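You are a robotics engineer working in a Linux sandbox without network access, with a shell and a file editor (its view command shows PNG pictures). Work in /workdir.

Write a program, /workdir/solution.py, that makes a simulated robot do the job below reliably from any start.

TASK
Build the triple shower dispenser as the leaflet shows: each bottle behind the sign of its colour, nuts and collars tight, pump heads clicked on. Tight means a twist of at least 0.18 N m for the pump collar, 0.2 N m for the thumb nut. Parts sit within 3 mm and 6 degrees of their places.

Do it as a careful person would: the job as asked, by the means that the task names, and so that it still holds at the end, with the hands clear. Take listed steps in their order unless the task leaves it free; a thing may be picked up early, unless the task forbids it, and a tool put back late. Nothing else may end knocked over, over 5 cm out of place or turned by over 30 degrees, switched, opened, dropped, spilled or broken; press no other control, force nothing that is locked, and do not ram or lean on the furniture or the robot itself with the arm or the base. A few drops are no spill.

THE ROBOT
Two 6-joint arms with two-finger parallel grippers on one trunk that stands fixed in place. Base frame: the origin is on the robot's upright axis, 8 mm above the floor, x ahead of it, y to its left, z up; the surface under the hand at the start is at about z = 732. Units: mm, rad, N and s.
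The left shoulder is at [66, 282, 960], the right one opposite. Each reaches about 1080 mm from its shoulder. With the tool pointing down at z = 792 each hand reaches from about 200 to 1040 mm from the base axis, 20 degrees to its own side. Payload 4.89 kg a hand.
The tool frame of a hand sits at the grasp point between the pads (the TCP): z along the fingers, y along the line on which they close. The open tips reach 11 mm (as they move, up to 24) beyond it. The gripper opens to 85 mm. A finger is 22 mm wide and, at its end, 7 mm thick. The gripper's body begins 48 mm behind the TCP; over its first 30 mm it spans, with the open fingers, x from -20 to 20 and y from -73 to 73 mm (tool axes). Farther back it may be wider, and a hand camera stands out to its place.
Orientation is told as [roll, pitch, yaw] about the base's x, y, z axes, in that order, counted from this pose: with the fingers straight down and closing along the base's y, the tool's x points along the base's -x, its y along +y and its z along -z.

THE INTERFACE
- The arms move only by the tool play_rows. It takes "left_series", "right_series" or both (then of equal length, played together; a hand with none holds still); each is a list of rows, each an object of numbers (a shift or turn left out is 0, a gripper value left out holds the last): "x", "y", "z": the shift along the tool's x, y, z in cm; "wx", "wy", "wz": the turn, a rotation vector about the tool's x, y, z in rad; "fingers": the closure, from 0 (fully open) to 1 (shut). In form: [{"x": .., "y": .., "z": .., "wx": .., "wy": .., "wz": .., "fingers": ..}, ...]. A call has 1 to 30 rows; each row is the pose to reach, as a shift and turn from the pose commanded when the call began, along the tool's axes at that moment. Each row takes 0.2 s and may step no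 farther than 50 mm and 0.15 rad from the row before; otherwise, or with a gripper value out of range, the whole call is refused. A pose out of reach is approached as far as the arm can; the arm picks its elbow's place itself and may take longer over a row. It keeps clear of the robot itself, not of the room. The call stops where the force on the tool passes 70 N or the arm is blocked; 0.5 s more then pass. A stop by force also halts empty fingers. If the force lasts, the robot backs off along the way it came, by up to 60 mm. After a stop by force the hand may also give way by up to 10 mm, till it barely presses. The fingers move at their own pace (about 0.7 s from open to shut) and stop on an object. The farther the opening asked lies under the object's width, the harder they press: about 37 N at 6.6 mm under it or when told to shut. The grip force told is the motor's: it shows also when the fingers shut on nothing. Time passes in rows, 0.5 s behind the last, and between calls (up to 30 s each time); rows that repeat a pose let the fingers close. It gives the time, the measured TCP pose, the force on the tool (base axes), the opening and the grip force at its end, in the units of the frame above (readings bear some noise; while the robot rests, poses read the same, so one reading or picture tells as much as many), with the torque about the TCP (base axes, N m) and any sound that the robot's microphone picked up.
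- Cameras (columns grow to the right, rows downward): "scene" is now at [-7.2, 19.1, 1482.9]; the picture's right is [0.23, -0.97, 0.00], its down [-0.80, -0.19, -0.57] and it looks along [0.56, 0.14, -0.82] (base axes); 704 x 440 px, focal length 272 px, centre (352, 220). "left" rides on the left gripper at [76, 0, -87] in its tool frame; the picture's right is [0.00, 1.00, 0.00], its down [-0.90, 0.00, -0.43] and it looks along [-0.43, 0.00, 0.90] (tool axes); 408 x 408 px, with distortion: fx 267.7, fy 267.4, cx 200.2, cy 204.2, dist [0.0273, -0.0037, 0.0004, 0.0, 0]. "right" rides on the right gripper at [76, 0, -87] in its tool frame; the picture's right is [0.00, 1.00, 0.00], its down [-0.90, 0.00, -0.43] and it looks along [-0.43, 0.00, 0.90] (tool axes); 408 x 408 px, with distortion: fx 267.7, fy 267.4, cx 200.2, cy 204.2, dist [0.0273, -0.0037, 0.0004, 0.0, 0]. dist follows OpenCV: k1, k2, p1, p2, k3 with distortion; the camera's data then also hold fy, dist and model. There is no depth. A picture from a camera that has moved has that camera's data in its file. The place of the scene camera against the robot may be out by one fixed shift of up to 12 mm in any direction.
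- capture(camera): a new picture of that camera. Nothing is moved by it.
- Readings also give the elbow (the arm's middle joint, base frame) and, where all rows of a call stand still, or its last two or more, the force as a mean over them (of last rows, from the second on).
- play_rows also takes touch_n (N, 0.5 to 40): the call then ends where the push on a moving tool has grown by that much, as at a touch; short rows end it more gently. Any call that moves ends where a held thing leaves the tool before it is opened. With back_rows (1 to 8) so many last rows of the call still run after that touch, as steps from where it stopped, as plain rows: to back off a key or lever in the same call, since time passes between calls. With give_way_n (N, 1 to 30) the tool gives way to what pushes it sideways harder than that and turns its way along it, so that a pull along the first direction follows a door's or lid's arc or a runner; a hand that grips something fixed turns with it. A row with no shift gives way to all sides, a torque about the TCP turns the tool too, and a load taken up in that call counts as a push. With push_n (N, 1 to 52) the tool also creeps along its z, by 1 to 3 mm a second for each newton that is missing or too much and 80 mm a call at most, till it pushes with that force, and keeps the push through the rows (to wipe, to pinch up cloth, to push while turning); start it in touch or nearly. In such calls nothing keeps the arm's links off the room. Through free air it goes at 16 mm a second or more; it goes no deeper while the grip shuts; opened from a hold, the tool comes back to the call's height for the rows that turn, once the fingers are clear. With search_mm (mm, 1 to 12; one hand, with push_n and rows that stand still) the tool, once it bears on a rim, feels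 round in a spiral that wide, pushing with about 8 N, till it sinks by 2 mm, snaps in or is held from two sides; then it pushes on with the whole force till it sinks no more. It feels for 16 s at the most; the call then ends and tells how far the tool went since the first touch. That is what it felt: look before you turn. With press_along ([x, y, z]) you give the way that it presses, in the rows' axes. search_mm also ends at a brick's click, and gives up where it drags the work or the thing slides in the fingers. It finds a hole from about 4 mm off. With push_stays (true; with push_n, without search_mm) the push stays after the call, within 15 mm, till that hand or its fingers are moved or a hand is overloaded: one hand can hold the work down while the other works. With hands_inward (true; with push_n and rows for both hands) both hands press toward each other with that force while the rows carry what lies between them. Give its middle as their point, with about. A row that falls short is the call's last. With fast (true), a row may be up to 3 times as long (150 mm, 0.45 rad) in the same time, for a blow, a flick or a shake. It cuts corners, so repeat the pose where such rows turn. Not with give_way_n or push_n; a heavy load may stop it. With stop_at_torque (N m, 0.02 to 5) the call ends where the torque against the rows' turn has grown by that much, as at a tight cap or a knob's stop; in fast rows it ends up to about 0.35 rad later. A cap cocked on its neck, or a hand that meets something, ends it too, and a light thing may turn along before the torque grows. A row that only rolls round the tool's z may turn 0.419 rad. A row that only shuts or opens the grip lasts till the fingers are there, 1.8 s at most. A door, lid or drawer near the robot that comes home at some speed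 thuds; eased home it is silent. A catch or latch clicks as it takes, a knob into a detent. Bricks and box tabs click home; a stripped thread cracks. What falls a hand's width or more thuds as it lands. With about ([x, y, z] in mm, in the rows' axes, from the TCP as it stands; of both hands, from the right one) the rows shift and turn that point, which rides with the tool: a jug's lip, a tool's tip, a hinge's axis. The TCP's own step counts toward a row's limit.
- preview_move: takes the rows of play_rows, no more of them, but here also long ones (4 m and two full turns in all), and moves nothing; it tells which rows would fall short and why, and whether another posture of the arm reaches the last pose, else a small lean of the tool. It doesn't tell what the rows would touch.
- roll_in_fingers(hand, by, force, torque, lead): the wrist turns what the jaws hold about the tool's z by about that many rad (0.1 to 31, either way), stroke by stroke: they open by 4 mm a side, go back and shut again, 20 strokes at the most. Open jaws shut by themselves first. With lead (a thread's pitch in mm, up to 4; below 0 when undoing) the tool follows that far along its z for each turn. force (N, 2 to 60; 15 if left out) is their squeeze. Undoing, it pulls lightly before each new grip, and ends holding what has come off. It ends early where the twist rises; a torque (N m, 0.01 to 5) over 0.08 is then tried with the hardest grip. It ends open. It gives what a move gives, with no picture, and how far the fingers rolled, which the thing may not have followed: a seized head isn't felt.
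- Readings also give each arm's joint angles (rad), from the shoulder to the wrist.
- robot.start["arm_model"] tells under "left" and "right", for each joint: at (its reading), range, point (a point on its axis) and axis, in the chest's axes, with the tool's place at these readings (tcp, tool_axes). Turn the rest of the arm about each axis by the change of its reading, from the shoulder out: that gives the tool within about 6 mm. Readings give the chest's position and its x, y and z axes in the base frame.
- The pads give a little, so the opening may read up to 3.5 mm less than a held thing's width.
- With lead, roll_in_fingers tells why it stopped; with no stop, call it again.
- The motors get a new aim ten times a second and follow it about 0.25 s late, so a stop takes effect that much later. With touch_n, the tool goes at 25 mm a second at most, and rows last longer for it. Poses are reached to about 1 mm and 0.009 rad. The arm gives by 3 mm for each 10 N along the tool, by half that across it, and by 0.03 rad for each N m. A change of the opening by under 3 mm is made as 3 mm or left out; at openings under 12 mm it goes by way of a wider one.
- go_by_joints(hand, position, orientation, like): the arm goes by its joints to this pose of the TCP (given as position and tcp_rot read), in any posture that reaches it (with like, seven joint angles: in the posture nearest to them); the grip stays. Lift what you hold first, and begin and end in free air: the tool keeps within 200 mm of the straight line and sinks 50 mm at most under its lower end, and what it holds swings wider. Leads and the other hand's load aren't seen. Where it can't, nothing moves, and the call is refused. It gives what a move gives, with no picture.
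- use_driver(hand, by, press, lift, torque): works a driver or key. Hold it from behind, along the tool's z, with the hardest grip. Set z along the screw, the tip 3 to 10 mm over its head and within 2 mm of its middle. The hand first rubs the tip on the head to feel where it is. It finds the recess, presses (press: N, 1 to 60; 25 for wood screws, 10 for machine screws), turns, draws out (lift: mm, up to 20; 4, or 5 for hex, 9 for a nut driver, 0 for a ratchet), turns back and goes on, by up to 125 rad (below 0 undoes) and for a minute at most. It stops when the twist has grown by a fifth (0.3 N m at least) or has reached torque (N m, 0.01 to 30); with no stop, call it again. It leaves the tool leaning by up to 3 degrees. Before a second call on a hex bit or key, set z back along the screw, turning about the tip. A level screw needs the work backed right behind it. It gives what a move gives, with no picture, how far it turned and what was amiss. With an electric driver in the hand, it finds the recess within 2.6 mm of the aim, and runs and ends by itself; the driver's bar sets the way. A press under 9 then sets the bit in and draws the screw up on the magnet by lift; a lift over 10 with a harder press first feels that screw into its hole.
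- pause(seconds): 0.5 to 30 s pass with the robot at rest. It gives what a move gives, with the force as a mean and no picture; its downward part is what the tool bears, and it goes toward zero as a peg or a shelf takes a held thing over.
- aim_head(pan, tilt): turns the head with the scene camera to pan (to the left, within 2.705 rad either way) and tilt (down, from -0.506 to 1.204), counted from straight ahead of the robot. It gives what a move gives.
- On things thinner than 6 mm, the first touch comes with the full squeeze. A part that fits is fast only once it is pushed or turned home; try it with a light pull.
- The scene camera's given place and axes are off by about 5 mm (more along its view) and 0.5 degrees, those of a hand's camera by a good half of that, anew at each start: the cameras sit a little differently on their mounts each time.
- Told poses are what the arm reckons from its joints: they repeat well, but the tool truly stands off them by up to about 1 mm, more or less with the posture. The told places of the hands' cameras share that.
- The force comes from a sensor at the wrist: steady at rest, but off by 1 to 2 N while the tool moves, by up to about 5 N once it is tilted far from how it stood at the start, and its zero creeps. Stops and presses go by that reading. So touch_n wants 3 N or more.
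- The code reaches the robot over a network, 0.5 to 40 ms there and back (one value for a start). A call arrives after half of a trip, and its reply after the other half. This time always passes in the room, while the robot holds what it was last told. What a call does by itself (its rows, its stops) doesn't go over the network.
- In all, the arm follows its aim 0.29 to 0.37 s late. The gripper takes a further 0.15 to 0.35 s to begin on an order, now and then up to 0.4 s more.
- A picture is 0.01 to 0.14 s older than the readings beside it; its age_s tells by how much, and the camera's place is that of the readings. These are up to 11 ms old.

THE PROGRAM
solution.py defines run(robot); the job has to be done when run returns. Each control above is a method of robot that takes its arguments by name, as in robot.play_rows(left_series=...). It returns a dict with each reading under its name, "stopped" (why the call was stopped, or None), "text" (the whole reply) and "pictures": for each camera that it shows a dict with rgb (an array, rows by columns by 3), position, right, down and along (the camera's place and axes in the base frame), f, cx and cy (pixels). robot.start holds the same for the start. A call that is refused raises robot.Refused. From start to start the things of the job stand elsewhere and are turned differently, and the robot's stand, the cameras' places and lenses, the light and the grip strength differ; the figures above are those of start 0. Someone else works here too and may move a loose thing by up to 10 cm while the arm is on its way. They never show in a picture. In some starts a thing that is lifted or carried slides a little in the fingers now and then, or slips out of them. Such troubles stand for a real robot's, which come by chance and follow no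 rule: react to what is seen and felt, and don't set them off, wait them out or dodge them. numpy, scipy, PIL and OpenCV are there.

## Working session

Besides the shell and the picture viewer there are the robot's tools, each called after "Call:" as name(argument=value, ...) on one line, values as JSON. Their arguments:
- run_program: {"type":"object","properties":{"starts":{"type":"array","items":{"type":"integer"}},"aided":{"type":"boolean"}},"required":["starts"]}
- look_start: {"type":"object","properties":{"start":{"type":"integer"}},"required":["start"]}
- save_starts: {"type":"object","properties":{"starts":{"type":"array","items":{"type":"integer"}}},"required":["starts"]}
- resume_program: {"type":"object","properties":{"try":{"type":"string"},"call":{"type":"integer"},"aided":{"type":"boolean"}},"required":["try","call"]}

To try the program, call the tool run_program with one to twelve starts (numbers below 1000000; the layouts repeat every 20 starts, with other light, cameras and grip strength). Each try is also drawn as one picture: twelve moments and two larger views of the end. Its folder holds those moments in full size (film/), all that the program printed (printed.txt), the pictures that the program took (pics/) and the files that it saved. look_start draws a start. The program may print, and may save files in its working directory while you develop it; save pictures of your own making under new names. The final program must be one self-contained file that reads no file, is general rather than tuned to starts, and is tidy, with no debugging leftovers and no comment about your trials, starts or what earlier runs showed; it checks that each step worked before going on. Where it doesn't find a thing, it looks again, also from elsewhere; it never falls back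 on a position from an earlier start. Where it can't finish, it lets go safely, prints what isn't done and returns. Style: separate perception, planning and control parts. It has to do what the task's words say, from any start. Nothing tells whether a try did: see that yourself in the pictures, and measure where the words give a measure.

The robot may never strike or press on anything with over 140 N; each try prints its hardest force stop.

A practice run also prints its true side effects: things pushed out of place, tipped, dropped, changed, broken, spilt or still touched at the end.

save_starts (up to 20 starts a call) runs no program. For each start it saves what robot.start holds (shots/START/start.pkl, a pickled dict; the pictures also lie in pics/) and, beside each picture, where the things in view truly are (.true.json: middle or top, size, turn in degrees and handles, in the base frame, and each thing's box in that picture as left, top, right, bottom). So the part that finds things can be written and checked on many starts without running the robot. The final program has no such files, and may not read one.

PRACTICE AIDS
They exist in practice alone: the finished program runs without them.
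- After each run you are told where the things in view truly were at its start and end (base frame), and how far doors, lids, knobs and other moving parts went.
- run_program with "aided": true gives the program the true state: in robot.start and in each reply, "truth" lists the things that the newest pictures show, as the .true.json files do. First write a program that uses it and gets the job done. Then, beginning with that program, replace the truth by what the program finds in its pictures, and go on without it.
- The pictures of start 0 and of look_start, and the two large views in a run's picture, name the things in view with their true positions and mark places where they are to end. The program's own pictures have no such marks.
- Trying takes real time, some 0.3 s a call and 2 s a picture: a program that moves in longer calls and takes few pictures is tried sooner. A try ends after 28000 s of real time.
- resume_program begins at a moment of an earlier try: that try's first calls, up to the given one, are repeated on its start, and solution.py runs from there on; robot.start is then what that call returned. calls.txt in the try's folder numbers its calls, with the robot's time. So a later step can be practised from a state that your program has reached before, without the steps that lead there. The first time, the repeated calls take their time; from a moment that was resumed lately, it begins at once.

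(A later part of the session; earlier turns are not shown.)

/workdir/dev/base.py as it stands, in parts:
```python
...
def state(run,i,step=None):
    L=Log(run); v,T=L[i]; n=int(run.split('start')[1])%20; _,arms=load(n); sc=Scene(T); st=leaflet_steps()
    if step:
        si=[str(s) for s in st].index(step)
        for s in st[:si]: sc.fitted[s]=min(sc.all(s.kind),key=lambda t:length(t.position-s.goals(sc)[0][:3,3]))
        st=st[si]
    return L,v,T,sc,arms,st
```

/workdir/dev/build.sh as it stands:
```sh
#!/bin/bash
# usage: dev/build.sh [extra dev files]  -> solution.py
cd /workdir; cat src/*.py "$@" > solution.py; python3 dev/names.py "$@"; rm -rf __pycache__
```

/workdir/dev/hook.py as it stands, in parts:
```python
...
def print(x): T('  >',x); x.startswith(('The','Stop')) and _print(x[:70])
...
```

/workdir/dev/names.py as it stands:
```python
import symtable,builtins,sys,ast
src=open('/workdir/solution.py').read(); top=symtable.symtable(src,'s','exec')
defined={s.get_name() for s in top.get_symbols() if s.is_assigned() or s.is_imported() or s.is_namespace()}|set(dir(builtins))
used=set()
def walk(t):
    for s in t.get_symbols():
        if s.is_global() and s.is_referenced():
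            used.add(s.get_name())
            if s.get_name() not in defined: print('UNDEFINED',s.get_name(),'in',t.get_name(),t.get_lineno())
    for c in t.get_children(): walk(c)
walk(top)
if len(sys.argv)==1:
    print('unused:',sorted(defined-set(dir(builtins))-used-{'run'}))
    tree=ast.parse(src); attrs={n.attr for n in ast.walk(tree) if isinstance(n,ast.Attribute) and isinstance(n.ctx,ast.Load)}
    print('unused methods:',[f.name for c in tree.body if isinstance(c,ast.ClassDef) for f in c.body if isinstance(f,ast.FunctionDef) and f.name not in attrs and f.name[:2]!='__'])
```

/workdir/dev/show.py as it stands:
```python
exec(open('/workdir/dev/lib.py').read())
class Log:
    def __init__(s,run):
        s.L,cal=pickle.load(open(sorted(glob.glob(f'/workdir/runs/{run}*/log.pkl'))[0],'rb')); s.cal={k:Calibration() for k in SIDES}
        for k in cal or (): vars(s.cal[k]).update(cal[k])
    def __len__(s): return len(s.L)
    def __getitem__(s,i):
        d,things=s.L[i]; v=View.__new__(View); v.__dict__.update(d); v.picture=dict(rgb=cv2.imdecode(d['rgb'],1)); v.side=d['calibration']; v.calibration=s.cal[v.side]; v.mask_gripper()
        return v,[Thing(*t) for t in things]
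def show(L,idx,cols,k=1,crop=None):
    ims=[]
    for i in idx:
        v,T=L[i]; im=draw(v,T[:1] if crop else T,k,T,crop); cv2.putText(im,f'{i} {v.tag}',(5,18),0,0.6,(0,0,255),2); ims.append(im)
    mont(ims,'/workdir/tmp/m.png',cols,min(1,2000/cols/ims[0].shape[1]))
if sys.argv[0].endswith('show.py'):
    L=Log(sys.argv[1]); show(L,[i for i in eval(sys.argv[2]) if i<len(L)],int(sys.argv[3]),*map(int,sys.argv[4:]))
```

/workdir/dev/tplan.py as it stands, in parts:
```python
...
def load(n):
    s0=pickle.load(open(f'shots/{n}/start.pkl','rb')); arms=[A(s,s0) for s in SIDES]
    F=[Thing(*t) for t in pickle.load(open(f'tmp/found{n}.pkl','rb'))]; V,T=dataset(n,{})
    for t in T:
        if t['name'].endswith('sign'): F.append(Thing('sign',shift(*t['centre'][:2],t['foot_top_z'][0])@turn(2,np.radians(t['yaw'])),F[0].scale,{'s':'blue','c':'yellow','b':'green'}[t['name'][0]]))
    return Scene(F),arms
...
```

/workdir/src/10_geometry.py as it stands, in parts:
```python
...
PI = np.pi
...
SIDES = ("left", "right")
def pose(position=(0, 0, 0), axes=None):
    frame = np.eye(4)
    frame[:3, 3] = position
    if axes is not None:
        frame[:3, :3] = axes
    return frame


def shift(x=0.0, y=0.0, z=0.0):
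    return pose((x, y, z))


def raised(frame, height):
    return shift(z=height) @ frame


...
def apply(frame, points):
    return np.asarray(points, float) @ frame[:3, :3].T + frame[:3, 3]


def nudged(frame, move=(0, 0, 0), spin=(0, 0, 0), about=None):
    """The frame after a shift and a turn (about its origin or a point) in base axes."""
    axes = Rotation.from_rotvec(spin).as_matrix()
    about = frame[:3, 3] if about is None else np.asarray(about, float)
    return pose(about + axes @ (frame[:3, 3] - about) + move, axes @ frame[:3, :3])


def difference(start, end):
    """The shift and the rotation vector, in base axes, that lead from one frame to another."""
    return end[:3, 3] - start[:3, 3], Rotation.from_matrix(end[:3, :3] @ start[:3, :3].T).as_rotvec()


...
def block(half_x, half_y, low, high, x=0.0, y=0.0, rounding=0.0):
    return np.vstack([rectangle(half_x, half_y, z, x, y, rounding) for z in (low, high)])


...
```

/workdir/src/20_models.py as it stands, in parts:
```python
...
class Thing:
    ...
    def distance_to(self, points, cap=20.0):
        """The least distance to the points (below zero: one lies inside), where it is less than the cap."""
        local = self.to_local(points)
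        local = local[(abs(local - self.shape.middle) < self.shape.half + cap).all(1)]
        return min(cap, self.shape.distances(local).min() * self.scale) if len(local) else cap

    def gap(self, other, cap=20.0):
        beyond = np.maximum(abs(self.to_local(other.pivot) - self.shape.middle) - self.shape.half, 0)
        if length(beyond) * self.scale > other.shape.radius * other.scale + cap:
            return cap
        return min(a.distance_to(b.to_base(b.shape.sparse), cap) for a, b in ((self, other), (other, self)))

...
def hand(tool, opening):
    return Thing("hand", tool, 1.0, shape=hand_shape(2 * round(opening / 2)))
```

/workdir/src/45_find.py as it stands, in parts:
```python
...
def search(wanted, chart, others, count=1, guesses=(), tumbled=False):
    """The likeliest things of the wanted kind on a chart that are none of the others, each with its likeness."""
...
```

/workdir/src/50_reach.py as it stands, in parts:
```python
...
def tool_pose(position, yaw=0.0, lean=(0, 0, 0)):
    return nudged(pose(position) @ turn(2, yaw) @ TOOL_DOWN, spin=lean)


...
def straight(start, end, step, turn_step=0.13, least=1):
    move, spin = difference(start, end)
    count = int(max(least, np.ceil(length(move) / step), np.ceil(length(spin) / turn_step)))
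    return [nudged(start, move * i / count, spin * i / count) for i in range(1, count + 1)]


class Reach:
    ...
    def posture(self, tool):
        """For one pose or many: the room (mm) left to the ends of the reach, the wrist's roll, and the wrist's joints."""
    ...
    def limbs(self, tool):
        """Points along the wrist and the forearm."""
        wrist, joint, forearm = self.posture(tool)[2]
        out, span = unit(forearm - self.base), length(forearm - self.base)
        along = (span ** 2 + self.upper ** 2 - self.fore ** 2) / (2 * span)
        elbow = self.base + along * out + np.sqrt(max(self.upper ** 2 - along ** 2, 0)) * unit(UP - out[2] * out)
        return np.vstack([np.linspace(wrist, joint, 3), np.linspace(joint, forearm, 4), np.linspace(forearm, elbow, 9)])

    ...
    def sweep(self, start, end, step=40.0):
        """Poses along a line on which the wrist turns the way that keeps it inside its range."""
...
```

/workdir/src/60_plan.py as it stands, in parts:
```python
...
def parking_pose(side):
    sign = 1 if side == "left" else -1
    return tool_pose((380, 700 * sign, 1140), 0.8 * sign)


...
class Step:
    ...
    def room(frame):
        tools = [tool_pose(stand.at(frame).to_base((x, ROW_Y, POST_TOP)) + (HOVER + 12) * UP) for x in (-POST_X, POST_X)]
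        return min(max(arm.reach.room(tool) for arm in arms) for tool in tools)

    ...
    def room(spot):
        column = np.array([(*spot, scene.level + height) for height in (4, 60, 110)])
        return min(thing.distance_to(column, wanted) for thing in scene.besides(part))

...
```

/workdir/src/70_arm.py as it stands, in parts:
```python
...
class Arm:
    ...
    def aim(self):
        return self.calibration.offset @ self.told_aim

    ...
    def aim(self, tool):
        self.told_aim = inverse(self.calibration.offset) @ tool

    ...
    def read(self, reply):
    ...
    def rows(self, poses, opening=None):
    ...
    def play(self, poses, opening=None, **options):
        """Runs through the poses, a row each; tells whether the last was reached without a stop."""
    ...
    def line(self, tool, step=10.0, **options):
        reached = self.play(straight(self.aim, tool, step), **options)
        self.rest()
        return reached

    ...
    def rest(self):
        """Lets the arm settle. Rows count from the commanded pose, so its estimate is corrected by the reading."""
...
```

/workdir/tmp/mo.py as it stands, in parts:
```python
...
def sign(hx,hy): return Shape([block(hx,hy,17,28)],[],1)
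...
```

```bash
cd /workdir && cat src/45_find.py; cat dev/hook.py; ls runs | tail -20
```

```text
# =============================================================================
# PERCEPTION: finding the things
# =============================================================================
TABLE_GUESS = 738.0
TABLE_AREA = (200, -650), (1200, 800)
KIT = ([("rack", None, 1), ("holder", None, 1), ("bar", None, 1)] + [("bottle", colour, 1) for colour in COLOUR_ORDER]
       + [("tray", None, 1), ("collar", None, 3), ("nut", None, 2), ("head", None, 3), ("board", None, 1), ("insert", None, 3)])


def find_stand(views, pads):
    """Finds the stand and calibrates the cameras on it; None where it is not seen."""
    chart = Chart(views, TABLE_GUESS, (250, -450), (1100, 550), 4.0)
    places = [(score, Thing("stand", frame, scale)) for scale in np.arange(0.92, 1.09, 0.04)
              for score, frame in chart.candidates(Thing("stand", shift(z=TABLE_GUESS), scale), 1)]
    calibrations = [pair.view.calibration for pair in pads]
    rough, results = [dict(vars(calibration)) for calibration in calibrations], []

    def restore(states):
        for calibration, state in zip(calibrations, states):
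            vars(calibration).update(state)

    for (_, guess), angle in itertools.product(ranked(places)[:2], (0, PI)):
        restore(rough)
        stand = guess.at(guess.frame @ turn(2, angle))
        calibrate(stand, views, pads, (8, 6, 4, 3, 2))
        results.append((agreement(stand, views), stand, [dict(vars(calibration)) for calibration in calibrations]))
    _, stand, states = ranked(results + [(0.55, None, rough)])[0]
    restore(states)
    return stand


def find_leaflet(stand, views):
    """The leaflet leans behind the stand, where the pictures show the most print on white."""
    def print_on_white(view):
        light, patch = np.log(cv2.GaussianBlur(view.rgb.mean(2), (0, 0), 0.8) + 10), np.ones((9, 9), np.uint8)
        ink = cv2.morphologyEx(light, cv2.MORPH_BLACKHAT, patch) > 0.1
        paper = cv2.dilate(view.paints["pale"], patch) / 255
        return ((ramp(cv2.blur(ink * paper * view.clear, (21, 21)), 0, 0.1) - 0.5) * view.clear).astype(np.float32)

    def print_cover(places):
        x, y, yaw, scale = places.T[..., None]
        flat = (sheet[:, 0] + 1j * sheet[:, 1]) * scale * np.exp(1j * yaw) + x + 1j * y
        points = np.stack([flat.real, flat.imag, stand.position[2] + sheet[:, 2] * scale], -1)
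        values = np.array([sample(image, view.project(points)[0]) for view, image in zip(views, prints)])
        return (values.sum(0) / ((values != 0).sum(0) + 0.3) * scale ** 2).mean(1)

    def best_near(place, spans, counts):
        places = place + list(itertools.product(*map(np.linspace, np.negative(spans), spans, counts)))
        return places[print_cover(places).argmax()]

    prints = [print_on_white(view) for view in views]
    sheet = np.array([(across, up, up) for across in np.linspace(-1, 1, 16) for up in np.linspace(0, 1, 10)])
    sheet, found = sheet * SHAPES["leaflet"].corners.max(0), []
    for yaw in np.linspace(-0.3, 0.3, 5) - PI / 2:
        rough = best_near(np.r_[stand.position[:2] + (270, 0), yaw, 0.98], (210, 400, 0, 0), (15, 17, 1, 1))
        for scale in (0.9, 0.96, 1.02):
            place = best_near(np.r_[rough[:3], scale], (30, 40, 0.05, 0), (7, 7, 3, 1))
            leaflet = Thing("leaflet", shift(*place[:2], stand.position[2]) @ turn(2, place[2]), scale)
            on_edges = fit(leaflet, views, ON_TABLE, [stand], WIDE)
            place[:3] = *leaflet.position[:2], bearing(leaflet.frame[:3, 0])
            found.append((on_edges + 2 * print_cover(place[None])[0], leaflet))
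    return ranked(found)[0][1]


def ranked(scored):
    return sorted(scored, key=lambda item: -item[0])


def nearest_views(thing, views):
    return sorted(views, key=lambda view: length(view.eye - thing.pivot) - 300 * view.sees(view.project(thing.pivot)[0]))[:4]


def plausibility(thing, others, level):
    """Less than 1 where a thing would be sunk in the table, or would hover or lean with nothing to bear it."""
    height = thing.heights[0] - level
    rests = [(unit(np.array(down)), rise) for down, rise in RESTS.get(thing.kind, [(-UP, 0)])]
    at_rest = any(-frame[2, :3] @ down > 0.998 - 0.008 * (abs(down[2]) < 0.99 and thing.kind != "sign") and abs(height - rise) < 2.5
                  for down, rise in rests for frame in alike(thing.kind, thing.frame))
    return (height > -2.5) * (1.0 if at_rest or any(thing.gap(other) < 4 for other in others) else 0.85)


def settle(thing, views, others, level):
    """Polishes a fit. Other starts, a free height and a tilt are taken where they suit better. Gives likeness and thing."""
    def tried(frame, freedom, reaches, doubt):
        trial = thing.at(frame)
        fit(trial, views, freedom, others, reaches)
        return (likeness(trial, views, others) - doubt) * plausibility(trial, others, level), trial

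    best = likeness(thing, views, others) * plausibility(thing, others, level), thing
    if SYMMETRY.get(thing.kind, 2) == 2:
        for direction in unit(np.cross(UP, thing.frame[:3, 0])), thing.frame[:3, 0]:
            best = ranked([best] + [tried(nudged(best[1].frame, direction * way), ON_TABLE, (3, 2, 2), 0.002)
                                    for way in (-9, -6, -3, 3, 6, 9)])[0]
    if thing.kind in ("nut", "collar"):
        flipped = nudged(thing.frame, spin=PI * thing.frame[:3, 0], about=thing.pivot)
        best = ranked([best, tried(flipped, ON_TABLE, MEDIUM, 0.02 * thing.frame[2, 2])])[0]
    if thing.kind in RESTS:
        for freedom, doubt in ((UPRIGHT, 0.004), (ANY_WAY, 0.04)):
            best = ranked([best] + [tried(best[1].frame, freedom, reaches, doubt) for reaches in (FINE, MEDIUM, WIDE)])[0]
    if thing.kind == "sign" and best[1].frame[2, 2] < 0.9:
        right_way_up(best[1], views)
    return best


def find_slide(load, view, caution):
    """The frame of a held part where it has turned, sunk, swung or shifted between the pads; else None."""
    def tried(slide):
        twist, sink, swing, aside = slide * (0.07, 2.5, 0.06, 2.0)
        trial = load.at(nudged(load.frame @ turn(2, twist), sink * down + aside * axes[:, 0], swing * axes[:, 1], pinch))
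        score = fit(trial, [view], (0.2, 0.2, 0.2, 0.003, 0.008, 0.02), (), (3, 2), axes)
        return score - caution * (slide != 0) @ (0.04, 0.05, 0.07, 0.08) - 0.008 * abs(slide).sum(), slide, trial.frame

    axes, pinch = view.tool[:3, :3], apply(view.tool, (tip_depth(view.opening) - 5) * UP)
    down = axes[2, 1] * axes[:, 1] - UP
    best = tried(np.zeros(4))
    for way, steps in 2 * list(zip(np.eye(4), (range(-6, 7), range(-1, 4), range(-4, 5), range(-2, 3)))):
        if best[0] < 1 - 0.12 * caution:
            best = ranked([tried(best[1] * (1 - way) + step * way) for step in steps])[0]
    return best[2] if best[1].any() else None


def share_carried(load, before, after):
    """The share of the edges, off the hand and its load, that have stayed put in the picture while the hand moved."""
    def slopes(view):
        return np.dstack(np.gradient(cv2.GaussianBlur(view.tones, (0, 0), 1.5), axis=(0, 1)))

    outline = cv2.convexHull(after.project(load.to_base(load.shape.corners))[0].round().astype(np.int32))
    clear = cv2.erode(cv2.fillConvexPoly(after.clear.copy(), outline, 0), np.ones((17, 17), np.uint8))
    first, second = slopes(before)[clear > 0], slopes(after)[clear > 0]
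    edges = length(first) > 5
    return (length(second - first) < 0.5 * length(first))[edges].sum() / (edges.sum() + 500)


def right_way_up(sign, views):
    """Turns the model of a fallen sign so that the print lies in its upper half."""
    lighter = 0.0
    for view in views:
        facing = unit(sign.to_local(view.eye))[1]
        bands = [[(x, 2 * np.sign(facing), 14 + way * z) for x in range(-19, 20) for z in (2.5, 3.7, 4.9)] for way in (1, -1)]
        pixels = view.project(sign.to_base(bands))[0]
        shown = (view.painted(sign.paint, pixels) > 0.3).all(0)
        upper, lower = np.log(sample(view.rgb, pixels).mean(2) + 3)
        lighter += facing ** 2 * shown @ np.clip(upper - lower, -0.3, 0.3)
    if lighter > 0:
        sign.frame = sign.place(z=28) @ turn(1, PI)


def tumbled_rests(kind):
    """Attitudes and heights in which a part may have come to lie on or against other things."""
    turns = np.arange(0, 2 * PI / SYMMETRY[kind], PI / 4)
    downs = [(np.sin(tilt) * np.cos(angle), np.sin(tilt) * np.sin(angle), -np.cos(tilt))
             for tilt in np.arange(1, 8) * PI / 8 for angle in turns]
    return list(itertools.product([-UP, UP] + downs, (0, 10, 20, 33, 100)))


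def search(wanted, chart, others, count=1, guesses=(), tumbled=False):
    """The likeliest things of the wanted kind on a chart that are none of the others, each with its likeness."""
    def stands_free(thing, neighbours, overlap=2.5):
        return all(thing.gap(other) > -overlap for other in neighbours if {thing.kind, other.kind} not in NESTED) and not any(
            other.kind == "leaflet" and (abs(other.to_local(thing.pivot) - (0, 300, 0)) < (220, 300, 300)).all()
            for other in neighbours)

    fixture, seats = SEATS.get(wanted.kind, (None, ()))
    frames = list(guesses) + [other.place(*seat) for other in others if other.kind == fixture for seat in seats]
    for index, (down, height) in enumerate(RESTS.get(wanted.kind, [(-UP, 0)])):
        places = chart.candidates(wanted.resting(down, chart.level + height * wanted.scale), count + 12)
        frames += [frame for _, frame in places if stands_free(wanted.at(frame), others)][:count + 2 * (index == 0)]
    if tumbled:
        places = ranked([place for down, height in tumbled_rests(wanted.kind)
                         for place in chart.candidates(wanted.resting(down, chart.level + height * wanted.scale), 5)])
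        frames += itertools.islice((frame for _, frame in places if stands_free(wanted.at(frame), others, 6.0)), 40)
    rough = []
    for thing in map(wanted.at, frames):
        views = nearest_views(thing, chart.views)
        fit(thing, views, ANY_WAY if tumbled else ON_TABLE, others, WIDE[2:] if tumbled else (6, 4, 3, 2))
        if stands_free(thing, others, 4.0) and not any(length(thing.pivot - other.pivot) < 2
                                                       and abs(thing.frame[2, 2] - other.frame[2, 2]) < 0.01 for _, other, _ in rough):
            rough.append((likeness(thing, views, others) + 0.02 * thing.frame[2, 2], thing, views))
    found = []
    settled = [settle(thing, views, others, chart.level) for _, thing, views in ranked(rough)[:2 * count + 1]]
    for score, thing in ranked([(score + 0.02 * (thing.frame[2, 2] - 1), thing) for score, thing in settled]):
        if len(found) < count and stands_free(thing, others + [other for _, other in found]):
            found.append((score, thing))
    return found


def find_kind(kind, colour, count, chart, others):
    """The things of one kind on a chart. They have the size of the others, but for the peg board."""
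    found = [result for scale in ((0.88, 0.94, 1.0) if kind == "board" else (others[0].scale,))
             for result in search(Thing(kind, np.eye(4), scale, colour), chart, others, count)]
    return [thing for score, thing in ranked(found)[:count] if score > 0.3]


def find_kit(stand, leaflet, views):
    """All that the views show on the table."""
    things = [stand, leaflet]
    chart = Chart(views, stand.position[2], *TABLE_AREA, 3.0)
    for kind, colour, count in KIT:
        things += find_kind(kind, colour, count, chart, things)
    bars = [thing for thing in things if thing.kind == "bar" and thing.position[2] > chart.level + 8]
    return things + [Thing("trestle", bar.place(z=-15.6), stand.scale) for bar in bars]




# ---------------- dev hooks
import pickle,time,traceback,sys
np.set_printoptions(suppress=True,precision=1,linewidth=200)
class D: log=[]; tr=open('trace.txt','w'); b=None; calls=0; t0=time.time(); truth={}; stack=[]; t=0; focus=None
_print=print
def T(*a): _print(*a,file=D.tr,flush=True)
def print(x): T('  >',x); x.startswith(('The','Stop')) and _print(x[:70])
def dd(a,b):
    m,s=difference(a,b); return '%s %s'%(m,np.degrees(s))
def snap(): return [(t.kind,t.frame.copy(),t.scale,t.colour) for t in ([D.focus] if D.focus else [])+[t for t in (D.b.scene.things if D.b and D.b.scene else []) if t is not D.focus]]
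def wrap_(cls,name,before=None,after=None):
    if not hasattr(cls,name): return
    f=getattr(cls,name)
    def g(*a,**k):
        c=before(*a,**k) if before else None
        if cls is Builder: D.stack.append(name)
        try: r=f(*a,**k)
        except Exception as e:
            if not getattr(e,'told',0): e.told=1; T('  !! %s in %s [view %d call %d]'%(str(e)[:200],name,len(D.log),D.calls))
            raise
        finally:
            if cls is Builder: D.stack.pop()
        if after: after(c,r,*a,**k)
        return r
    setattr(cls,name,g)
def _read(c,r,s,reply):
    D.calls+=1; D.t=reply['t']; s.reply=reply; s.heard=str(reply.get('heard',''))
    if s.heard or (s.stopped and "row's line" not in s.stopped): T('    ~ t%.1f'%D.t,s.stopped[:120],'| heard',s.heard,'open',s.opening,s.told[:3,3],s.force)
wrap_(Arm,'read',after=_read)
def _look(c,v,s):
    D.calls+=1; d=dict(v.__dict__); d['rgb']=cv2.imencode('.jpg',v.rgb.astype(np.uint8),[1,96,cv2.IMWRITE_JPEG_SAMPLING_FACTOR,0x111111])[1]; d['clear']=d['picture']=None
    d['calibration']=s.side; d['tag']=([x for x in D.stack if x not in('travel',)] or ['?'])[-1]; d['truth']=D.truth; d['call']=D.calls; D.log.append((d,snap()))
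wrap_(Arm,'look',after=_look)
wrap_(Arm,'roll',lambda s,*a,**k:s.tool,lambda c,r,s,*a,**k:T('    roll',a[0],s.reply.get('fingers rolled'),s.reply.get('strokes'),dd(c,s.tool)))
wrap_(Arm,'push_down',lambda s,*a,**k:s.tool,lambda c,r,s,*a,**k:T('    push',(a[0],),'twist' if a[1:] and a[1] else '',k,dd(c,s.tool),s.force))
def _do(s,step,*a): D.b=s; T('==',step,'view',len(D.log),'call',D.calls,'t %.0f real %.0f'%(D.t,time.time()-D.t0))
wrap_(Builder,'do',_do)
for n in 'explore find sight insert screw press travel recover set_down withdraw pull_stand locate_stand lift inspect'.split(): wrap_(Builder,n)
def _pick(s,part,m):
    D.focus=part; T('  pick',m.arm.side,'at',part.position-[0,0,s.scene.level],'up %.0f'%np.degrees(np.arccos(part.frame[2,2].clip(-1,1))),'cost',m.grasp.cost,'tilt %.0f'%np.degrees(np.arccos(-m.grasp.frame[2,2].clip(-1,1))),'lift',m.lift,'' if m.final else 'RELAY')
wrap_(Builder,'plan',after=lambda c,r,s,part,step:_pick(s,part,r))
wrap_(Builder,'grip',after=lambda c,r,s,arm,part,g:T('    held %.1f/%.1f t%.1f'%(arm.opening,g.width,D.t)))
def _sight(s,part,*a): return part.frame,len(D.log)
def _sighted(c,r,s,part,*a): T('    sight',dd(c[0],part.frame),'like',*['%.2f'%x for x in D.like[-2:]])
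wrap_(Builder,'sight',_sight,_sighted)
_lk=likeness; D.like=[]
def likeness(*a): r=_lk(*a); D.like=D.like[-3:]+[r]; return r
_ft=fit
def fit(t,*a,**k): D.f0=t.frame; D.q=_ft(t,*a,**k); D.f1=t.frame; D.ft=t; return D.q
_se=search
def search(w,*a,**k):
    r=_se(w,*a,**k)
    if D.b and D.b.scene: T('    search',w,[('%.2f'%q,t.position-[0,0,D.b.scene.level],int(np.degrees(np.arccos(t.frame[2,2].clip(-1,1))))) for q,t in r[:1]])
    return r
_st=settle
def settle(t,*a):
    r=_st(t,*a)
    if D.stack[-1:]==['inspect']: T('== inspect',t,'%.2f'%r[0],dd(t.frame,r[1].frame))
    return r
def tru(t,R=np.eye(3)):
    c=[u for u in D.truth if t.kind in u['name']]
    if not c: return ''
    u=min(c,key=lambda u:length(u['centre']-t.pivot)); return 'true %s'%(np.r_[(u['centre']-t.pivot)[:2],u['foot_top_z'][0]-t.heights[0]]@R)
def _hold(c,r,s,arm,*a):
    m=arm.hold@inverse(c)
    if arm.hold is not c: T('    hold SLID',a[1:],m[:3,3],np.degrees(difference(np.eye(4),m)[1]),'view',len(D.log)-1)
wrap_(Builder,'check_hold',lambda s,arm,*a:arm.hold,_hold)
wrap_(Builder,'track_stand',lambda s,*a:s.scene.stand.frame,lambda c,r,s,*a:T('    stand %.2f'%D.q,dd(c,s.scene.stand.frame)))
wrap_(Builder,'lower',after=lambda c,r,s,arm,goal,*a:T('    lower',dd(goal,arm.load.frame),arm.force))
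_ver=Builder.verify
def verify(s,arm,step,part):
    try: return _ver(s,arm,step,part)
    finally: T('    verify %.2f'%D.like[-1],dd(step.goal_near(s.scene,part.frame),part.frame))
Builder.verify=verify; wrap_(Builder,'verify')
def judge(robot):
    b=D.b; st=b.scene.stand; arm=min(b.arms,key=lambda a:length(a.reach.base-st.position)); TT=[]
    for yaw in (-0.9,0.6):
        b.go(arm,plan_view(b.scene,arm.reach,st.to_base([0,0,90]),330,yaw,0.6)); D.focus=None; arm.look()
        for t in robot.capture(camera=arm.side).get('truth',[]):
            if not any(u['name']==t['name'] and length(np.subtract(u['centre'],t['centre']))<5 for u in TT): TT.append(t)
    b.park(arm); pickle.dump(TT,open('truth.pkl','wb'))
_run=run
def run(robot):
    cap=robot.capture
    class R:
        def __getattr__(s,n): return getattr(robot,n)
        def capture(s,**k): r=cap(**k); D.truth=r.get('truth',[]); return r
    try:
        _run(R())
        if 'truth' in robot.start: judge(robot)
    except Exception: T(traceback.format_exc()); _print(traceback.format_exc()[-600:])
    T('END t %.0f real %.0f calls %d'%(D.t,time.time()-D.t0,D.calls))
    pickle.dump((D.log,{a.side:vars(a.calibration) for a in D.b.arms} if D.b else None),open('log.pkl','wb'))
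034_start145
035_start145
036_start145
037_start145
038_start144
038_start147
038_start148
038_start153
038_start154
038_start155
038_start156
038_start157
038_start158
039_start155
039_start175
040_start155
040_start175
041_start155
042_start155
042_start175
```

```bash
cd /workdir && grep -n "feel\|shut\|pick\|!!" runs/042_start155/trace.txt | tail -30 | cut -c1-220; echo; tail -60 runs/042_start155/calls.txt | cut -c1-200 | head -5; grep -n "feel\|shut\|pick\|!!" runs/042_start175/trace.txt | tail -12 | cut -c1-220; cat dev/base.py | head -40
```

```text
4:  pick right at [ 405.5 -339.1    9.6] up 0 cost 0.0 tilt 0 lift 30 
18:  pick right at [ 409.1 -280.3    9.6] up 0 cost 0.0 tilt 0 lift 30 
25:  !! the fingers did not close on the head in grip [view 87 call 589]
26:  !! the fingers did not close on the head in grip [view 88 call 606]
27:  !! the fingers did not close on the head in grip [view 89 call 623]
28:  !! the fingers did not close on the head in grip [view 90 call 640]
31:  pick left at [387.8 379.1   4.6] up 0 cost 0.0 tilt 0 lift 30 
33:@ shut left 3.4 [0.2 0.2 0.9] 95
37:  pick right at [411.6 -72.4   1.5] up 90 cost 3.0 tilt 45 lift 30 
39:    feel 3 False [ 0.  -0.1  0. ] [0. 0. 0.] [ 1.3  4.3 -4.7] low 3.8 
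40:@ shut right 0.0 [1.4 3.  0.3] 101
41:  !! the fingers did not close on the green sign in grip [view 102 call 721]
45:  pick right at [411.9 -70.1   0.8] up 90 cost 3.6 tilt 45 lift 30 
47:    feel 3 False [ 0.   0.  -0.1] [0. 0. 0.] [ 0.4  3.9 -4.3] low 3.6 
48:@ shut right 0.0 [1.1 3.  0.3] 110
49:  !! the fingers did not close on the green sign in grip [view 111 call 771]
58:  pick right at [413.3 -69.3   0.9] up 90 cost 3.6 tilt 45 lift 30 
60:    feel 3 False [0. 0. 0.] [0. 0. 0.] [ 0.2  3.1 -4. ] low 4.2 
61:@ shut right 0.0 [ 0.2  3.  -0.3] 130
62:  !! the fingers did not close on the green sign in grip [view 131 call 859]
64:  !! the green sign could not be put in place in do [view 131 call 859]

798 1289.6 s capture
799 1292.7 s play_rows
800 1293.7 s pause
801 1293.7 s capture
802 1324.2 s play_rows
32:@ shut left 3.7 [ 0.5 -0.1  0.5] 113
36:  pick right at [412.8 -72.4   1.8] up 90 cost 3.0 tilt 45 lift 30 
38:    feel 3 False [0. 0. 0.] [0. 0. 0.] [ 0.9  1.8 -0.5] low 4.6 
39:@ shut right 0.0 [1.2 1.4 5.5] 119
40:  !! the fingers did not close on the green sign in grip [view 120 call 824]
44:  pick right at [409.  -52.2   1.8] up 90 cost 3.0 tilt 90 lift 30 RELAY
46:    feel 3 True [ 0.4  0.1 -3.7] [-0.1 -0.  -0. ] [0.6 1.3 2.2] low -0.2 
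47:@ shut right 46.2 [1.  0.4 3.5] 128
50:    feel 4.0 True [  0.    0.3 -15.5] [0. 0. 0.] [0.8 1.6 1.2] low -0.1 
53:  pick right at [428.5 -81.6   1.8] up 90 cost 3.0 tilt 45 lift 30 
54:  !! there is no free way for the right arm in travel [view 134 call 907]
56:  !! the green sign could not be put in place in do [view 134 call 907]
import sys; args=sys.argv[1:]; sys.argv=['x']; __name__='x'
exec(open('/workdir/dev/tplan.py').read()); exec(open('/workdir/dev/show.py').read().split('\n',1)[1])
def state(run,i,step=None):
    L=Log(run); v,T=L[i]; n=int(run.split('start')[1])%20; _,arms=load(n); sc=Scene(T); st=leaflet_steps()
    if step:
        si=[str(s) for s in st].index(step)
        for s in st[:si]: sc.fitted[s]=min(sc.all(s.kind),key=lambda t:length(t.position-s.goals(sc)[0][:3,3]))
        st=st[si]
    return L,v,T,sc,arms,st
```

```bash
cd /workdir && cat > tmp/t1.py <<'E'
exec(open('/workdir/dev/base.py').read())
for run,i in (('042_start155',101),('042_start155',110),('042_start175',119),('042_start175',128)):
    L,v,T,sc,arms,st=state(run,i)
    tool=v.tool; r=arms[1].reach
    print(run,i,'level',sc.level); print(np.round(tool,2)[:3]); room,roll,j=r.posture(tool); print(room,roll); print(np.round(r.limbs(tool)[[0,2,6,-1]]-[0,0,sc.level]))
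    h=hand(tool,57); print('cam low',(apply(tool,block(17,16,-113,-83,x=76))[:,2].min()-sc.level), [(t.kind,round(h.gap(t,60))) for t in T if h.gap(t,60)<60],[(t.kind,round(t.distance_to(r.limbs(tool),150))) for t in T if t.distance_to(r.limbs(tool),150)<150])
E
python3 tmp/t1.py; ls runs/042_start155 runs/042_start155/film; sed -n 712,724p runs/042_start155/calls.txt
```

```text
042_start155 101 level 733.4541474932001
[[ -0.67  -0.31   0.68 385.08]
 [ -0.21   0.95   0.22 -81.15]
 [ -0.71   0.    -0.7  760.48]]
77.03392805582129 -0.23473390475420391
[[ 221. -134.  197.]
 [ 163. -177.  128.]
 [ 243. -285.  128.]
 [ 315. -231.  509.]]
cam low 19.108505929480998 [('sign', 5), ('stand', 51), ('bar', 6), ('collar', 32), ('nut', 17), ('head', 45), ('trestle', 18), ('board', 38)] [('nut', 115), ('head', 140), ('head', 105), ('head', 126), ('board', 128)]
042_start155 110 level 733.4541474932001
[[  0.67   0.31   0.68 384.58]
 [  0.21  -0.95   0.22 -78.65]
 [  0.71  -0.    -0.7  760.68]]
30.722508884575905 2.9007174555771207
[[ 221. -131.  197.]
 [ 163. -175.  128.]
 [ 244. -282.  128.]
 [ 313. -230.  510.]]
cam low 127.49595622294703 [('sign', 5), ('stand', 51), ('bar', 6), ('collar', 33), ('nut', 18), ('head', 46), ('trestle', 16), ('board', 40)] [('nut', 115), ('head', 141), ('head', 105), ('head', 126), ('board', 128)]
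042_start175 119 level 732.411195834944
[[ -0.67  -0.31   0.68 386.11]
 [ -0.22   0.95   0.22 -80.64]
 [ -0.71   0.    -0.7  760.42]]
79.36507284398573 -0.22832675683342574
[[ 222. -134.  198.]
 [ 164. -177.  128.]
 [ 244. -285.  128.]
 [ 316. -232.  510.]]
cam low 19.844531805209385 [('sign', 5), ('stand', 50), ('bar', 6), ('collar', 32), ('nut', 18), ('head', 45), ('trestle', 17), ('board', 39)] [('nut', 115), ('head', 129), ('head', 125), ('head', 140), ('board', 124)]
042_start175 128 level 732.411195834944
[[ -0.97  -0.24   0.   396.91]
 [ -0.24   0.97  -0.   -54.74]
 [  0.    -0.    -1.   754.32]]
215.7006411352147 -0.3087305711422481
[[ 397.  -54.  264.]
 [ 312. -107.  264.]
 [ 382. -221.  264.]
 [ 222. -320.  608.]]
cam low 104.87621252525003 [('sign', 5), ('stand', 43), ('bar', 21), ('collar', 33), ('nut', 42), ('head', 50), ('trestle', 19)] []
runs/042_start155:
calls.txt
film
film.png
log.pkl
pics
printed.txt
solution.py
trace.txt

runs/042_start155/film:
00_0s.png
01_41s.png
02_87s.png
03_176s.png
04_251s.png
05_351s.png
06_436s.png
07_609s.png
08_850s.png
09_1065s.png
10_1249s.png
11_1442s.png
712 1129.0 s pause
713 1132.0 s play_rows
714 1133.0 s pause
715 1134.0 s play_rows
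716 1135.0 s pause
717 1136.7 s play_rows
718 1137.7 s pause
719 1137.7 s capture
720 1139.6 s play_rows
721 1140.6 s pause
722 1143.0 s play_rows
723 1144.0 s pause
724 1144.8 s play_rows
```

```bash
cd /workdir && cat > dev/x_feel.py <<'E'

def run(robot):
    np.set_printoptions(suppress=True,precision=1,linewidth=200)
    f=open('trace.txt','w')
    def T(*a): print(*a,file=f,flush=True)
    arm=Arm(robot,'right'); rd=arm.read
    def read(r): arm.reply=r; rd(r)
    arm.read=read
    level=min(t['foot_top_z'][0] for t in robot.start['truth'] if 'stand' in t['name']); T(level)
    R=Rotation.from_matrix([[-.67,-.31,.68],[-.21,.95,.22],[-.71,0,-.7]]).as_matrix()
    for dz in (60,0):
        tool=pose((385.08,-81.15,760.48+dz),R); hover=tool@shift(z=-45)
        top=nudged(hover,(40,0,170))
        arm.play(arm.reach.sweep(arm.aim,top)); arm.rest()
        for name,p,kw in (('hover',hover,{}),('grasp',tool,dict(step=4.,touch_n=5)),('feel',raised(tool,-8),dict(step=3.,touch_n=3)),('back',tool,{}),('plain',raised(tool,-3),{}),('hover',hover,{}),('top',top,{})):
            pv=robot.preview_move(**arm.rows([p]))['text']
            arm.play(straight(arm.aim,p,kw.pop('step',10.)),**kw); tx=arm.reply['text']; arm.rest()
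            T(dz,name,difference(p,arm.tool)[0],arm.force,'|',pv[:300].replace('\n',' '),'|',arm.reply['stopped'])
            if name=='feel': T(tx)
E
dev/build.sh dev/x_feel.py >/dev/null
```

```text
(no output)
```

Call:
run_program(starts=[155], aided=true)

```text
start 155: the program ran to its end; ended at 51 s after 46 calls; force stops 0; side effects: none; picture: runs/043_start155/film.png
truly, at the start (base frame, mm): dispenser stand middle [502.0, 57.0, 790.0], turned -74.0 degrees; drip tray middle [725.0, 335.0, 742.0], turned -107.0 degrees; square bottle middle [553.0, 390.0, 787.0], turned -90.0 degrees; shampoo sign middle [405.0, 319.0, 751.0], turned -74.0 degrees; pump insert middle [562.0, -203.0, 803.0], turned -62.0 degrees; square bottle middle [474.0, 391.0, 787.0], turned -105.0 degrees; conditioner sign middle [370.0, 440.0, 751.0], turned -74.0 degrees; pump insert middle [587.0, -248.0, 803.0], turned -62.0 degrees; square bottle middle [534.0, 324.0, 787.0], turned -92.0 degrees; body wash sign middle [388.0, 379.0, 751.0], turned -74.0 degrees; pump insert middle [611.0, -293.0, 803.0], turned -62.0 degrees; locking bar middle [319.0, 79.0, 750.0], turned -86.0 degrees; pump collar middle [478.0, -129.0, 741.0], turned 108.0 degrees; pump head middle [406.0, -204.0, 753.0], turned 151.0 degrees; pump collar middle [472.0, -233.0, 741.0], turned -169.0 degrees; pump head middle [390.0, -280.0, 754.0], turned -93.0 degrees
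truly, at the end (base frame, mm): dispenser stand middle [502.0, 57.0, 790.0], turned -74.0 degrees; drip tray middle [725.0, 335.0, 742.0], turned -107.0 degrees; square bottle middle [553.0, 390.0, 787.0], turned -90.0 degrees; shampoo sign middle [405.0, 319.0, 751.0], turned -74.0 degrees; pump insert middle [562.0, -203.0, 803.0], turned -62.0 degrees; square bottle middle [474.0, 391.0, 787.0], turned -105.0 degrees; conditioner sign middle [370.0, 440.0, 751.0], turned -74.0 degrees; pump insert middle [587.0, -248.0, 803.0], turned -62.0 degrees; square bottle middle [534.0, 324.0, 787.0], turned -92.0 degrees; body wash sign middle [388.0, 379.0, 751.0], turned -74.0 degrees; locking bar middle [319.0, 79.0, 750.0], turned -86.0 degrees; pump collar middle [478.0, -129.0, 741.0], turned 108.0 degrees; pump head middle [406.0, -204.0, 753.0], turned 151.0 degrees; pump collar middle [472.0, -233.0, 741.0], turned -169.0 degrees; pump head middle [390.0, -280.0, 754.0], turned -93.0 degrees; pump collar middle [486.0, -287.0, 741.0], turned 94.0 degrees
```

```bash
cd /workdir && cut -c1-400 runs/043_start155/trace.txt | grep -v "^left\|^chest\|^head"
```

```text
733.0
60 hover [-0.1 -0.   0.1] [ 0.7  3.8 -4.4] | every row is in reach | None
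60 grasp [-0.1  0.2  0.2] [-0.2  3.6 -5.1] | every row is in reach | None
60 feel [0.1 0.2 0.2] [ 0.1  2.6 -3.9] | every row is in reach | None
t: 13.8
right_position: [385.2, -81.0, 812.6]
right_tcp_rot: [0.004, -0.796, 0.309]
right_contact_force: [0.3, 2.8, -3.8]
right_torque: [-0.16, -0.36, -0.24]
right_opening: 85.1
right_finger_force: 0.0
right_joint angles: [0.637, 0.628, 0.0, 2.571, 3.967, 1.801, 0.234]
right_elbow: [255.9, -265.9, 1304.1]
right joints allow a turn about the tool's z of: [2.793, -3.142]
60 back [-0.2  0.1 -0.5] [ 1.   3.9 -5.2] | every row is in reach | None
60 plain [-0.3  0.2 -0.6] [ 0.7  3.9 -4.6] | every row is in reach | None
60 hover [-0.1 -0.3 -0.3] [ 0.6  3.7 -4.5] | every row is in reach | None
60 top [ 0.  -0.1 -0.4] [ 1.   4.2 -5.3] | every row is in reach | None
0 hover [-0.3  0.2  0.1] [ 1.6  4.3 -4.8] | every row is in reach | None
0 grasp [-0.3 -0.4 -0.2] [ 0.4  4.4 -3.9] | every row is in reach | None
0 feel [-0.4 -0.4  7.8] [ 0.4  4.2 -3.8] | right hand would fall short: row 1 (row 1: the arm would meet the robot's body; short by 8.0 mm and 0.0 rad; no clear posture reaches the last pose from here; it does with the tool turned by [-0.175, -0.052, -0.192] rad about the base axes) | None
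t: 38.8
right_position: [384.8, -81.6, 760.3]
right_tcp_rot: [0.003, -0.796, 0.309]
right_contact_force: [0.4, 4.0, -3.9]
right_torque: [-0.28, -0.34, -0.36]
right_opening: 85.1
right_finger_force: 0.0
right_joint angles: [0.637, 0.846, 0.0, 2.531, 4.147, 1.799, 0.234]
right_elbow: [312.0, -224.9, 1241.0]
right hand out of reach, approached as far as the arm can: row 2 (row 2: the arm would meet the robot's body; short by 5.0 mm and 0.0 rad)
right joints allow a turn about the tool's z of: [2.793, -3.142]
0 back [ 0.1  0.4 -0.2] [ 0.2  4.  -3.8] | every row is in reach | None
0 plain [0.1 0.2 1.8] [ 0.5  4.2 -4. ] | every row is in reach | None
0 hover [ 0.6 -0.   2. ] [ 0.5  3.3 -5.1] | every row is in reach | None
0 top [0.4 0.6 1.4] [ 1.   4.  -5.2] | every row is in reach | None
```

```bash
cd /workdir && cat > dev/x_reach.py <<'E'

def run(robot):
    import pickle
    rng=np.random.default_rng(int(robot.start['pictures']['left']['rgb'].sum())); out=[]
    arms=[Arm(robot,s) for s in SIDES]
    for a in arms: a.line(raised(a.aim,max(1130-a.aim[2,3],0)),40.)
    for arm in arms:
        other=arms[arm is arms[0]]; other.play(other.reach.sweep(other.aim,parking_pose(other.side))); other.rest()
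        sg=np.sign(arm.reach.base[1]); arm.play(arm.reach.sweep(arm.aim,tool_pose((520,200*sg,1050)))); arm.rest(); n=0
        while n<700:
            h=rng.uniform(-PI,PI); tilt=rng.uniform(0,1.16)
            tool=tool_pose((rng.uniform(230,700),sg*rng.uniform(-450,650),rng.choice([rng.uniform(735,790),rng.uniform(735,1000)])),rng.uniform(-PI,PI),tilt*np.array([np.sin(h),-np.cos(h),0]))
            limbs=arm.reach.limbs(tool)
            if arm.reach.room(tool)<3 or limbs[:,2].min()<725+65 or limbs[:7,0].min()>rng.choice([220,330]) or abs(arm.reach.posture(tool)[1])>2.6: continue
            top=nudged(tool,(150,0,150)); path=arm.reach.sweep(arm.aim,top,400.)
            try: tx=robot.preview_move(**arm.rows(path[::-6][::-1]+[tool]))['text']
            except robot.Refused as e: continue
            out.append((arm.side,tool,len(path[::-6])+1,tx)); n+=1
    pickle.dump(out,open('reach.pkl','wb'))
E
dev/build.sh dev/x_reach.py >/dev/null
```

```text
(no output)
```

Call:
run_program(starts=[155], aided=true)

```text
start 155: the program ran to its end; ended at 45 s after 1412 calls; force stops 0; side effects: none; picture: runs/044_start155/film.png
truly, at the start (base frame, mm): dispenser stand middle [502.0, 57.0, 790.0], turned -74.0 degrees; drip tray middle [725.0, 335.0, 742.0], turned -107.0 degrees; square bottle middle [553.0, 390.0, 787.0], turned -90.0 degrees; shampoo sign middle [405.0, 319.0, 751.0], turned -74.0 degrees; pump insert middle [562.0, -203.0, 803.0], turned -62.0 degrees; square bottle middle [474.0, 391.0, 787.0], turned -105.0 degrees; conditioner sign middle [370.0, 440.0, 751.0], turned -74.0 degrees; pump insert middle [587.0, -248.0, 803.0], turned -62.0 degrees; square bottle middle [534.0, 324.0, 787.0], turned -92.0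 degrees; body wash sign middle [388.0, 379.0, 751.0], turned -74.0 degrees; pump insert middle [611.0, -293.0, 803.0], turned -62.0 degrees; locking bar middle [319.0, 79.0, 750.0], turned -86.0 degrees; pump collar middle [478.0, -129.0, 741.0], turned 108.0 degrees; pump head middle [406.0, -204.0, 753.0], turned 151.0 degrees; pump collar middle [472.0, -233.0, 741.0], turned -169.0 degrees; pump head middle [390.0, -280.0, 754.0], turned -93.0 degrees
truly, at the end (base frame, mm): dispenser stand middle [502.0, 57.0, 790.0], turned -74.0 degrees; drip tray middle [725.0, 335.0, 742.0], turned -107.0 degrees; square bottle middle [553.0, 390.0, 787.0], turned -90.0 degrees; shampoo sign middle [405.0, 319.0, 751.0], turned -74.0 degrees; pump insert middle [562.0, -203.0, 803.0], turned -62.0 degrees; square bottle middle [474.0, 391.0, 787.0], turned -105.0 degrees; conditioner sign middle [370.0, 440.0, 751.0], turned -74.0 degrees; pump insert middle [587.0, -248.0, 803.0], turned -62.0 degrees; square bottle middle [534.0, 324.0, 787.0], turned -92.0 degrees; body wash sign middle [388.0, 379.0, 751.0], turned -74.0 degrees; pump insert middle [611.0, -293.0, 803.0], turned -62.0 degrees; locking bar middle [319.0, 79.0, 750.0], turned -86.0 degrees; pump collar middle [478.0, -129.0, 741.0], turned 108.0 degrees; pump head middle [406.0, -204.0, 753.0], turned 151.0 degrees; pump collar middle [472.0, -233.0, 741.0], turned -169.0 degrees; pump head middle [390.0, -280.0, 754.0], turned -93.0 degrees
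```

```bash
cd /workdir && cat > tmp/t2.py <<'E'
exec(open('/workdir/dev/base.py').read())
import pickle,re,collections
out=pickle.load(open('/workdir/runs/044_start155/reach.pkl','rb')); _,arms=load(15); R={a.side:a.reach for a in arms}
c=collections.Counter(); rows=[]
for side,tool,n,tx in out:
    m=re.search(r'\(row (\d+): ([^;]*); short by ([\d.]+)',tx)
    key='ok' if not m else (('last ' if int(m[1])==n else 'early ')+m[2]); c[side,key]+=1
    if key.startswith('early'): continue
    L=R[side].limbs(tool)[[0,2,6,-1]]*[1,np.sign(R[side].base[1]),1]
    rows.append((key,L,R[side].room(tool),float(m[3]) if m else 0,tool,side))
print(c); np.set_printoptions(suppress=True,precision=0,linewidth=200)
for k,L,room,s,tool,side in rows:
    if k!='ok': print(k[-12:],side[0],*L[:3],'room %.0f short %.0f'%(room,s),'tilt %.0f'%np.degrees(np.arccos(-tool[2,2])))
pickle.dump(rows,open('/workdir/tmp/rows.pkl','wb'))
E
python3 tmp/t2.py | head -60
```

```text
Counter({('left', 'ok'): 652, ('right', 'ok'): 639, ('right', "last the arm would meet the robot's body"): 32, ('left', 'early joint 6 at its end (1 is at the shoulder)'): 27, ('right', 'early joint 6 at its end (1 is at the shoulder)'): 25, ('left', "last the arm would meet the robot's body"): 21, ('right', 'early joint 3 at its end (1 is at the shoulder)'): 2, ('right', "early the arm would meet the robot's body"): 2})
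robot's body l [ 224.  589. 1154.] [ 209.  496. 1188.] [  76.  518. 1188.] room 40 short 20 tilt 24
robot's body l [306. 322. 877.] [226. 310. 819.] [205. 442. 819.] room 30 short 28 tilt 63
robot's body l [ 143.  614. 1172.] [ 169.  523. 1203.] [  41.  485. 1203.] room 8 short 28 tilt 28
robot's body l [317. 281. 856.] [227. 283. 812.] [230. 417. 812.] room 23 short 4 tilt 62
robot's body l [113. 193. 881.] [ 63. 238. 807.] [152. 338. 807.] room 32 short 93 tilt 64
robot's body l [280. 525. 934.] [247. 470. 857.] [132. 540. 857.] room 8 short 28 tilt 52
robot's body l [ 210.  584. 1083.] [ 202.  498. 1133.] [  69.  510. 1133.] room 30 short 48 tilt 35
robot's body l [216. 181. 879.] [173. 205. 792.] [237. 322. 792.] room 98 short 61 tilt 65
robot's body l [183. 212. 886.] [134. 235. 801.] [192. 356. 801.] room 51 short 77 tilt 57
robot's body l [205. 201. 920.] [160. 223. 834.] [218. 343. 834.] room 52 short 33 tilt 61
robot's body l [ 324.  512. 1189.] [ 270.  452. 1248.] [ 170.  542. 1248.] room 105 short 4 tilt 38
robot's body l [308. 309. 879.] [217. 300. 838.] [205. 434. 838.] room 25 short 28 tilt 57
robot's body l [ 85. 200. 885.] [ 43. 244. 806.] [140. 337. 806.] room 28 short 118 tilt 64
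robot's body l [180. 152. 914.] [137. 186. 831.] [221. 291. 831.] room 48 short 46 tilt 57
robot's body l [273.  33. 889.] [202. 100. 912.] [295. 197. 912.] room 10 short 106 tilt 64
robot's body l [198. 214. 941.] [140. 239. 863.] [193. 362. 863.] room 9 short 19 tilt 51
robot's body l [274. 558. 923.] [241. 489. 858.] [120. 547. 858.] room 9 short 29 tilt 49
robot's body l [269. 184. 878.] [204. 212. 808.] [257. 335. 808.] room 59 short 24 tilt 61
robot's body l [282. 232. 892.] [202. 250. 835.] [232. 381. 835.] room 51 short 7 tilt 53
robot's body l [301. 427. 885.] [232. 378. 831.] [155. 487. 831.] room 9 short 54 tilt 52
robot's body l [320. 529. 917.] [260. 455. 885.] [156. 539. 885.] room 6 short 4 tilt 44
robot's body r [302. 458. 948.] [259. 419. 867.] [169. 518. 867.] room 9 short 9 tilt 56
robot's body r [280. 296. 874.] [219. 293. 795.] [213. 427. 795.] room 60 short 23 tilt 59
robot's body r [203. 175. 903.] [148. 209. 827.] [218. 323. 827.] room 64 short 48 tilt 50
robot's body r [344. 446. 863.] [284. 407. 793.] [211. 519. 793.] room 52 short 15 tilt 62
robot's body r [223. 286. 871.] [155. 286. 798.] [155. 420. 798.] room 23 short 97 tilt 63
robot's body r [ 299.  469. 1134.] [ 231.  402. 1163.] [ 137.  497. 1163.] room 48 short 4 tilt 19
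robot's body r [241. 121. 910.] [182. 164. 842.] [262. 272. 842.] room 91 short 16 tilt 45
robot's body r [309. 330. 904.] [225. 314. 852.] [200. 446. 852.] room 14 short 27 tilt 56
robot's body r [249. 601. 848.] [227. 520. 794.] [ 98. 556. 794.] room 28 short 94 tilt 62
robot's body r [223. 283. 881.] [153. 284. 810.] [156. 418. 810.] room 13 short 91 tilt 55
robot's body r [301. 361. 937.] [243. 341. 858.] [199. 468. 858.] room 14 short 19 tilt 53
robot's body r [198. 130. 889.] [152. 168. 809.] [238. 271. 809.] room 35 short 62 tilt 55
robot's body r [252.  95. 896.] [193. 142. 831.] [277. 247. 831.] room 75 short 19 tilt 52
robot's body r [105. 199. 881.] [ 50. 249. 814.] [139. 349. 814.] room 16 short 115 tilt 60
robot's body r [186. 228. 903.] [142. 245. 814.] [190. 370. 814.] room 37 short 58 tilt 63
robot's body r [316. 368. 877.] [245. 343. 811.] [201. 469. 811.] room 46 short 27 tilt 56
robot's body r [ 153.  630. 1031.] [ 166.  568. 1109.] [  35.  540. 1109.] room 28 short 62 tilt 59
robot's body r [ 200.  572. 1106.] [ 197.  483. 1151.] [  63.  488. 1151.] room 8 short 48 tilt 34
robot's body r [ 215.  573. 1131.] [ 205.  496. 1194.] [  72.  513. 1194.] room 34 short 80 tilt 39
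robot's body r [285. 333. 948.] [244. 324. 858.] [214. 455. 858.] room 23 short 9 tilt 65
robot's body r [337. 330. 864.] [238. 314. 863.] [216. 446. 863.] room 21 short 8 tilt 58
robot's body r [217. 204. 912.] [151. 233. 843.] [205. 356. 843.] room 32 short 24 tilt 47
robot's body r [256. 197. 842.] [163. 234. 849.] [213. 359. 849.] room 8 short 198 tilt 65
robot's body r [284. 370. 887.] [238. 351. 800.] [185. 474. 800.] room 46 short 43 tilt 61
robot's body r [242. 381. 873.] [195. 350. 791.] [120. 461. 791.] room 13 short 109 tilt 61
robot's body r [287. 220. 875.] [213. 240. 811.] [248. 370. 811.] room 28 short 12 tilt 65
robot's body r [314. 413. 883.] [271. 388. 796.] [204. 504. 796.] room 69 short 24 tilt 61
robot's body r [146. 173. 894.] [ 84. 225. 837.] [170. 328. 837.] room 24 short 48 tilt 61
robot's body r [250. 233. 914.] [167. 254. 862.] [201. 384. 862.] room 10 short 17 tilt 54
robot's body r [ 204.  118. 1004.] [ 129.  183. 1000.] [ 217.  284. 1000.] room 27 short 12 tilt 7
robot's body r [290. 291. 902.] [205. 289. 850.] [202. 423. 850.] room 15 short 29 tilt 60
robot's body r [287. 357. 853.] [209. 330. 797.] [165. 456. 797.] room 31 short 66 tilt 62
```

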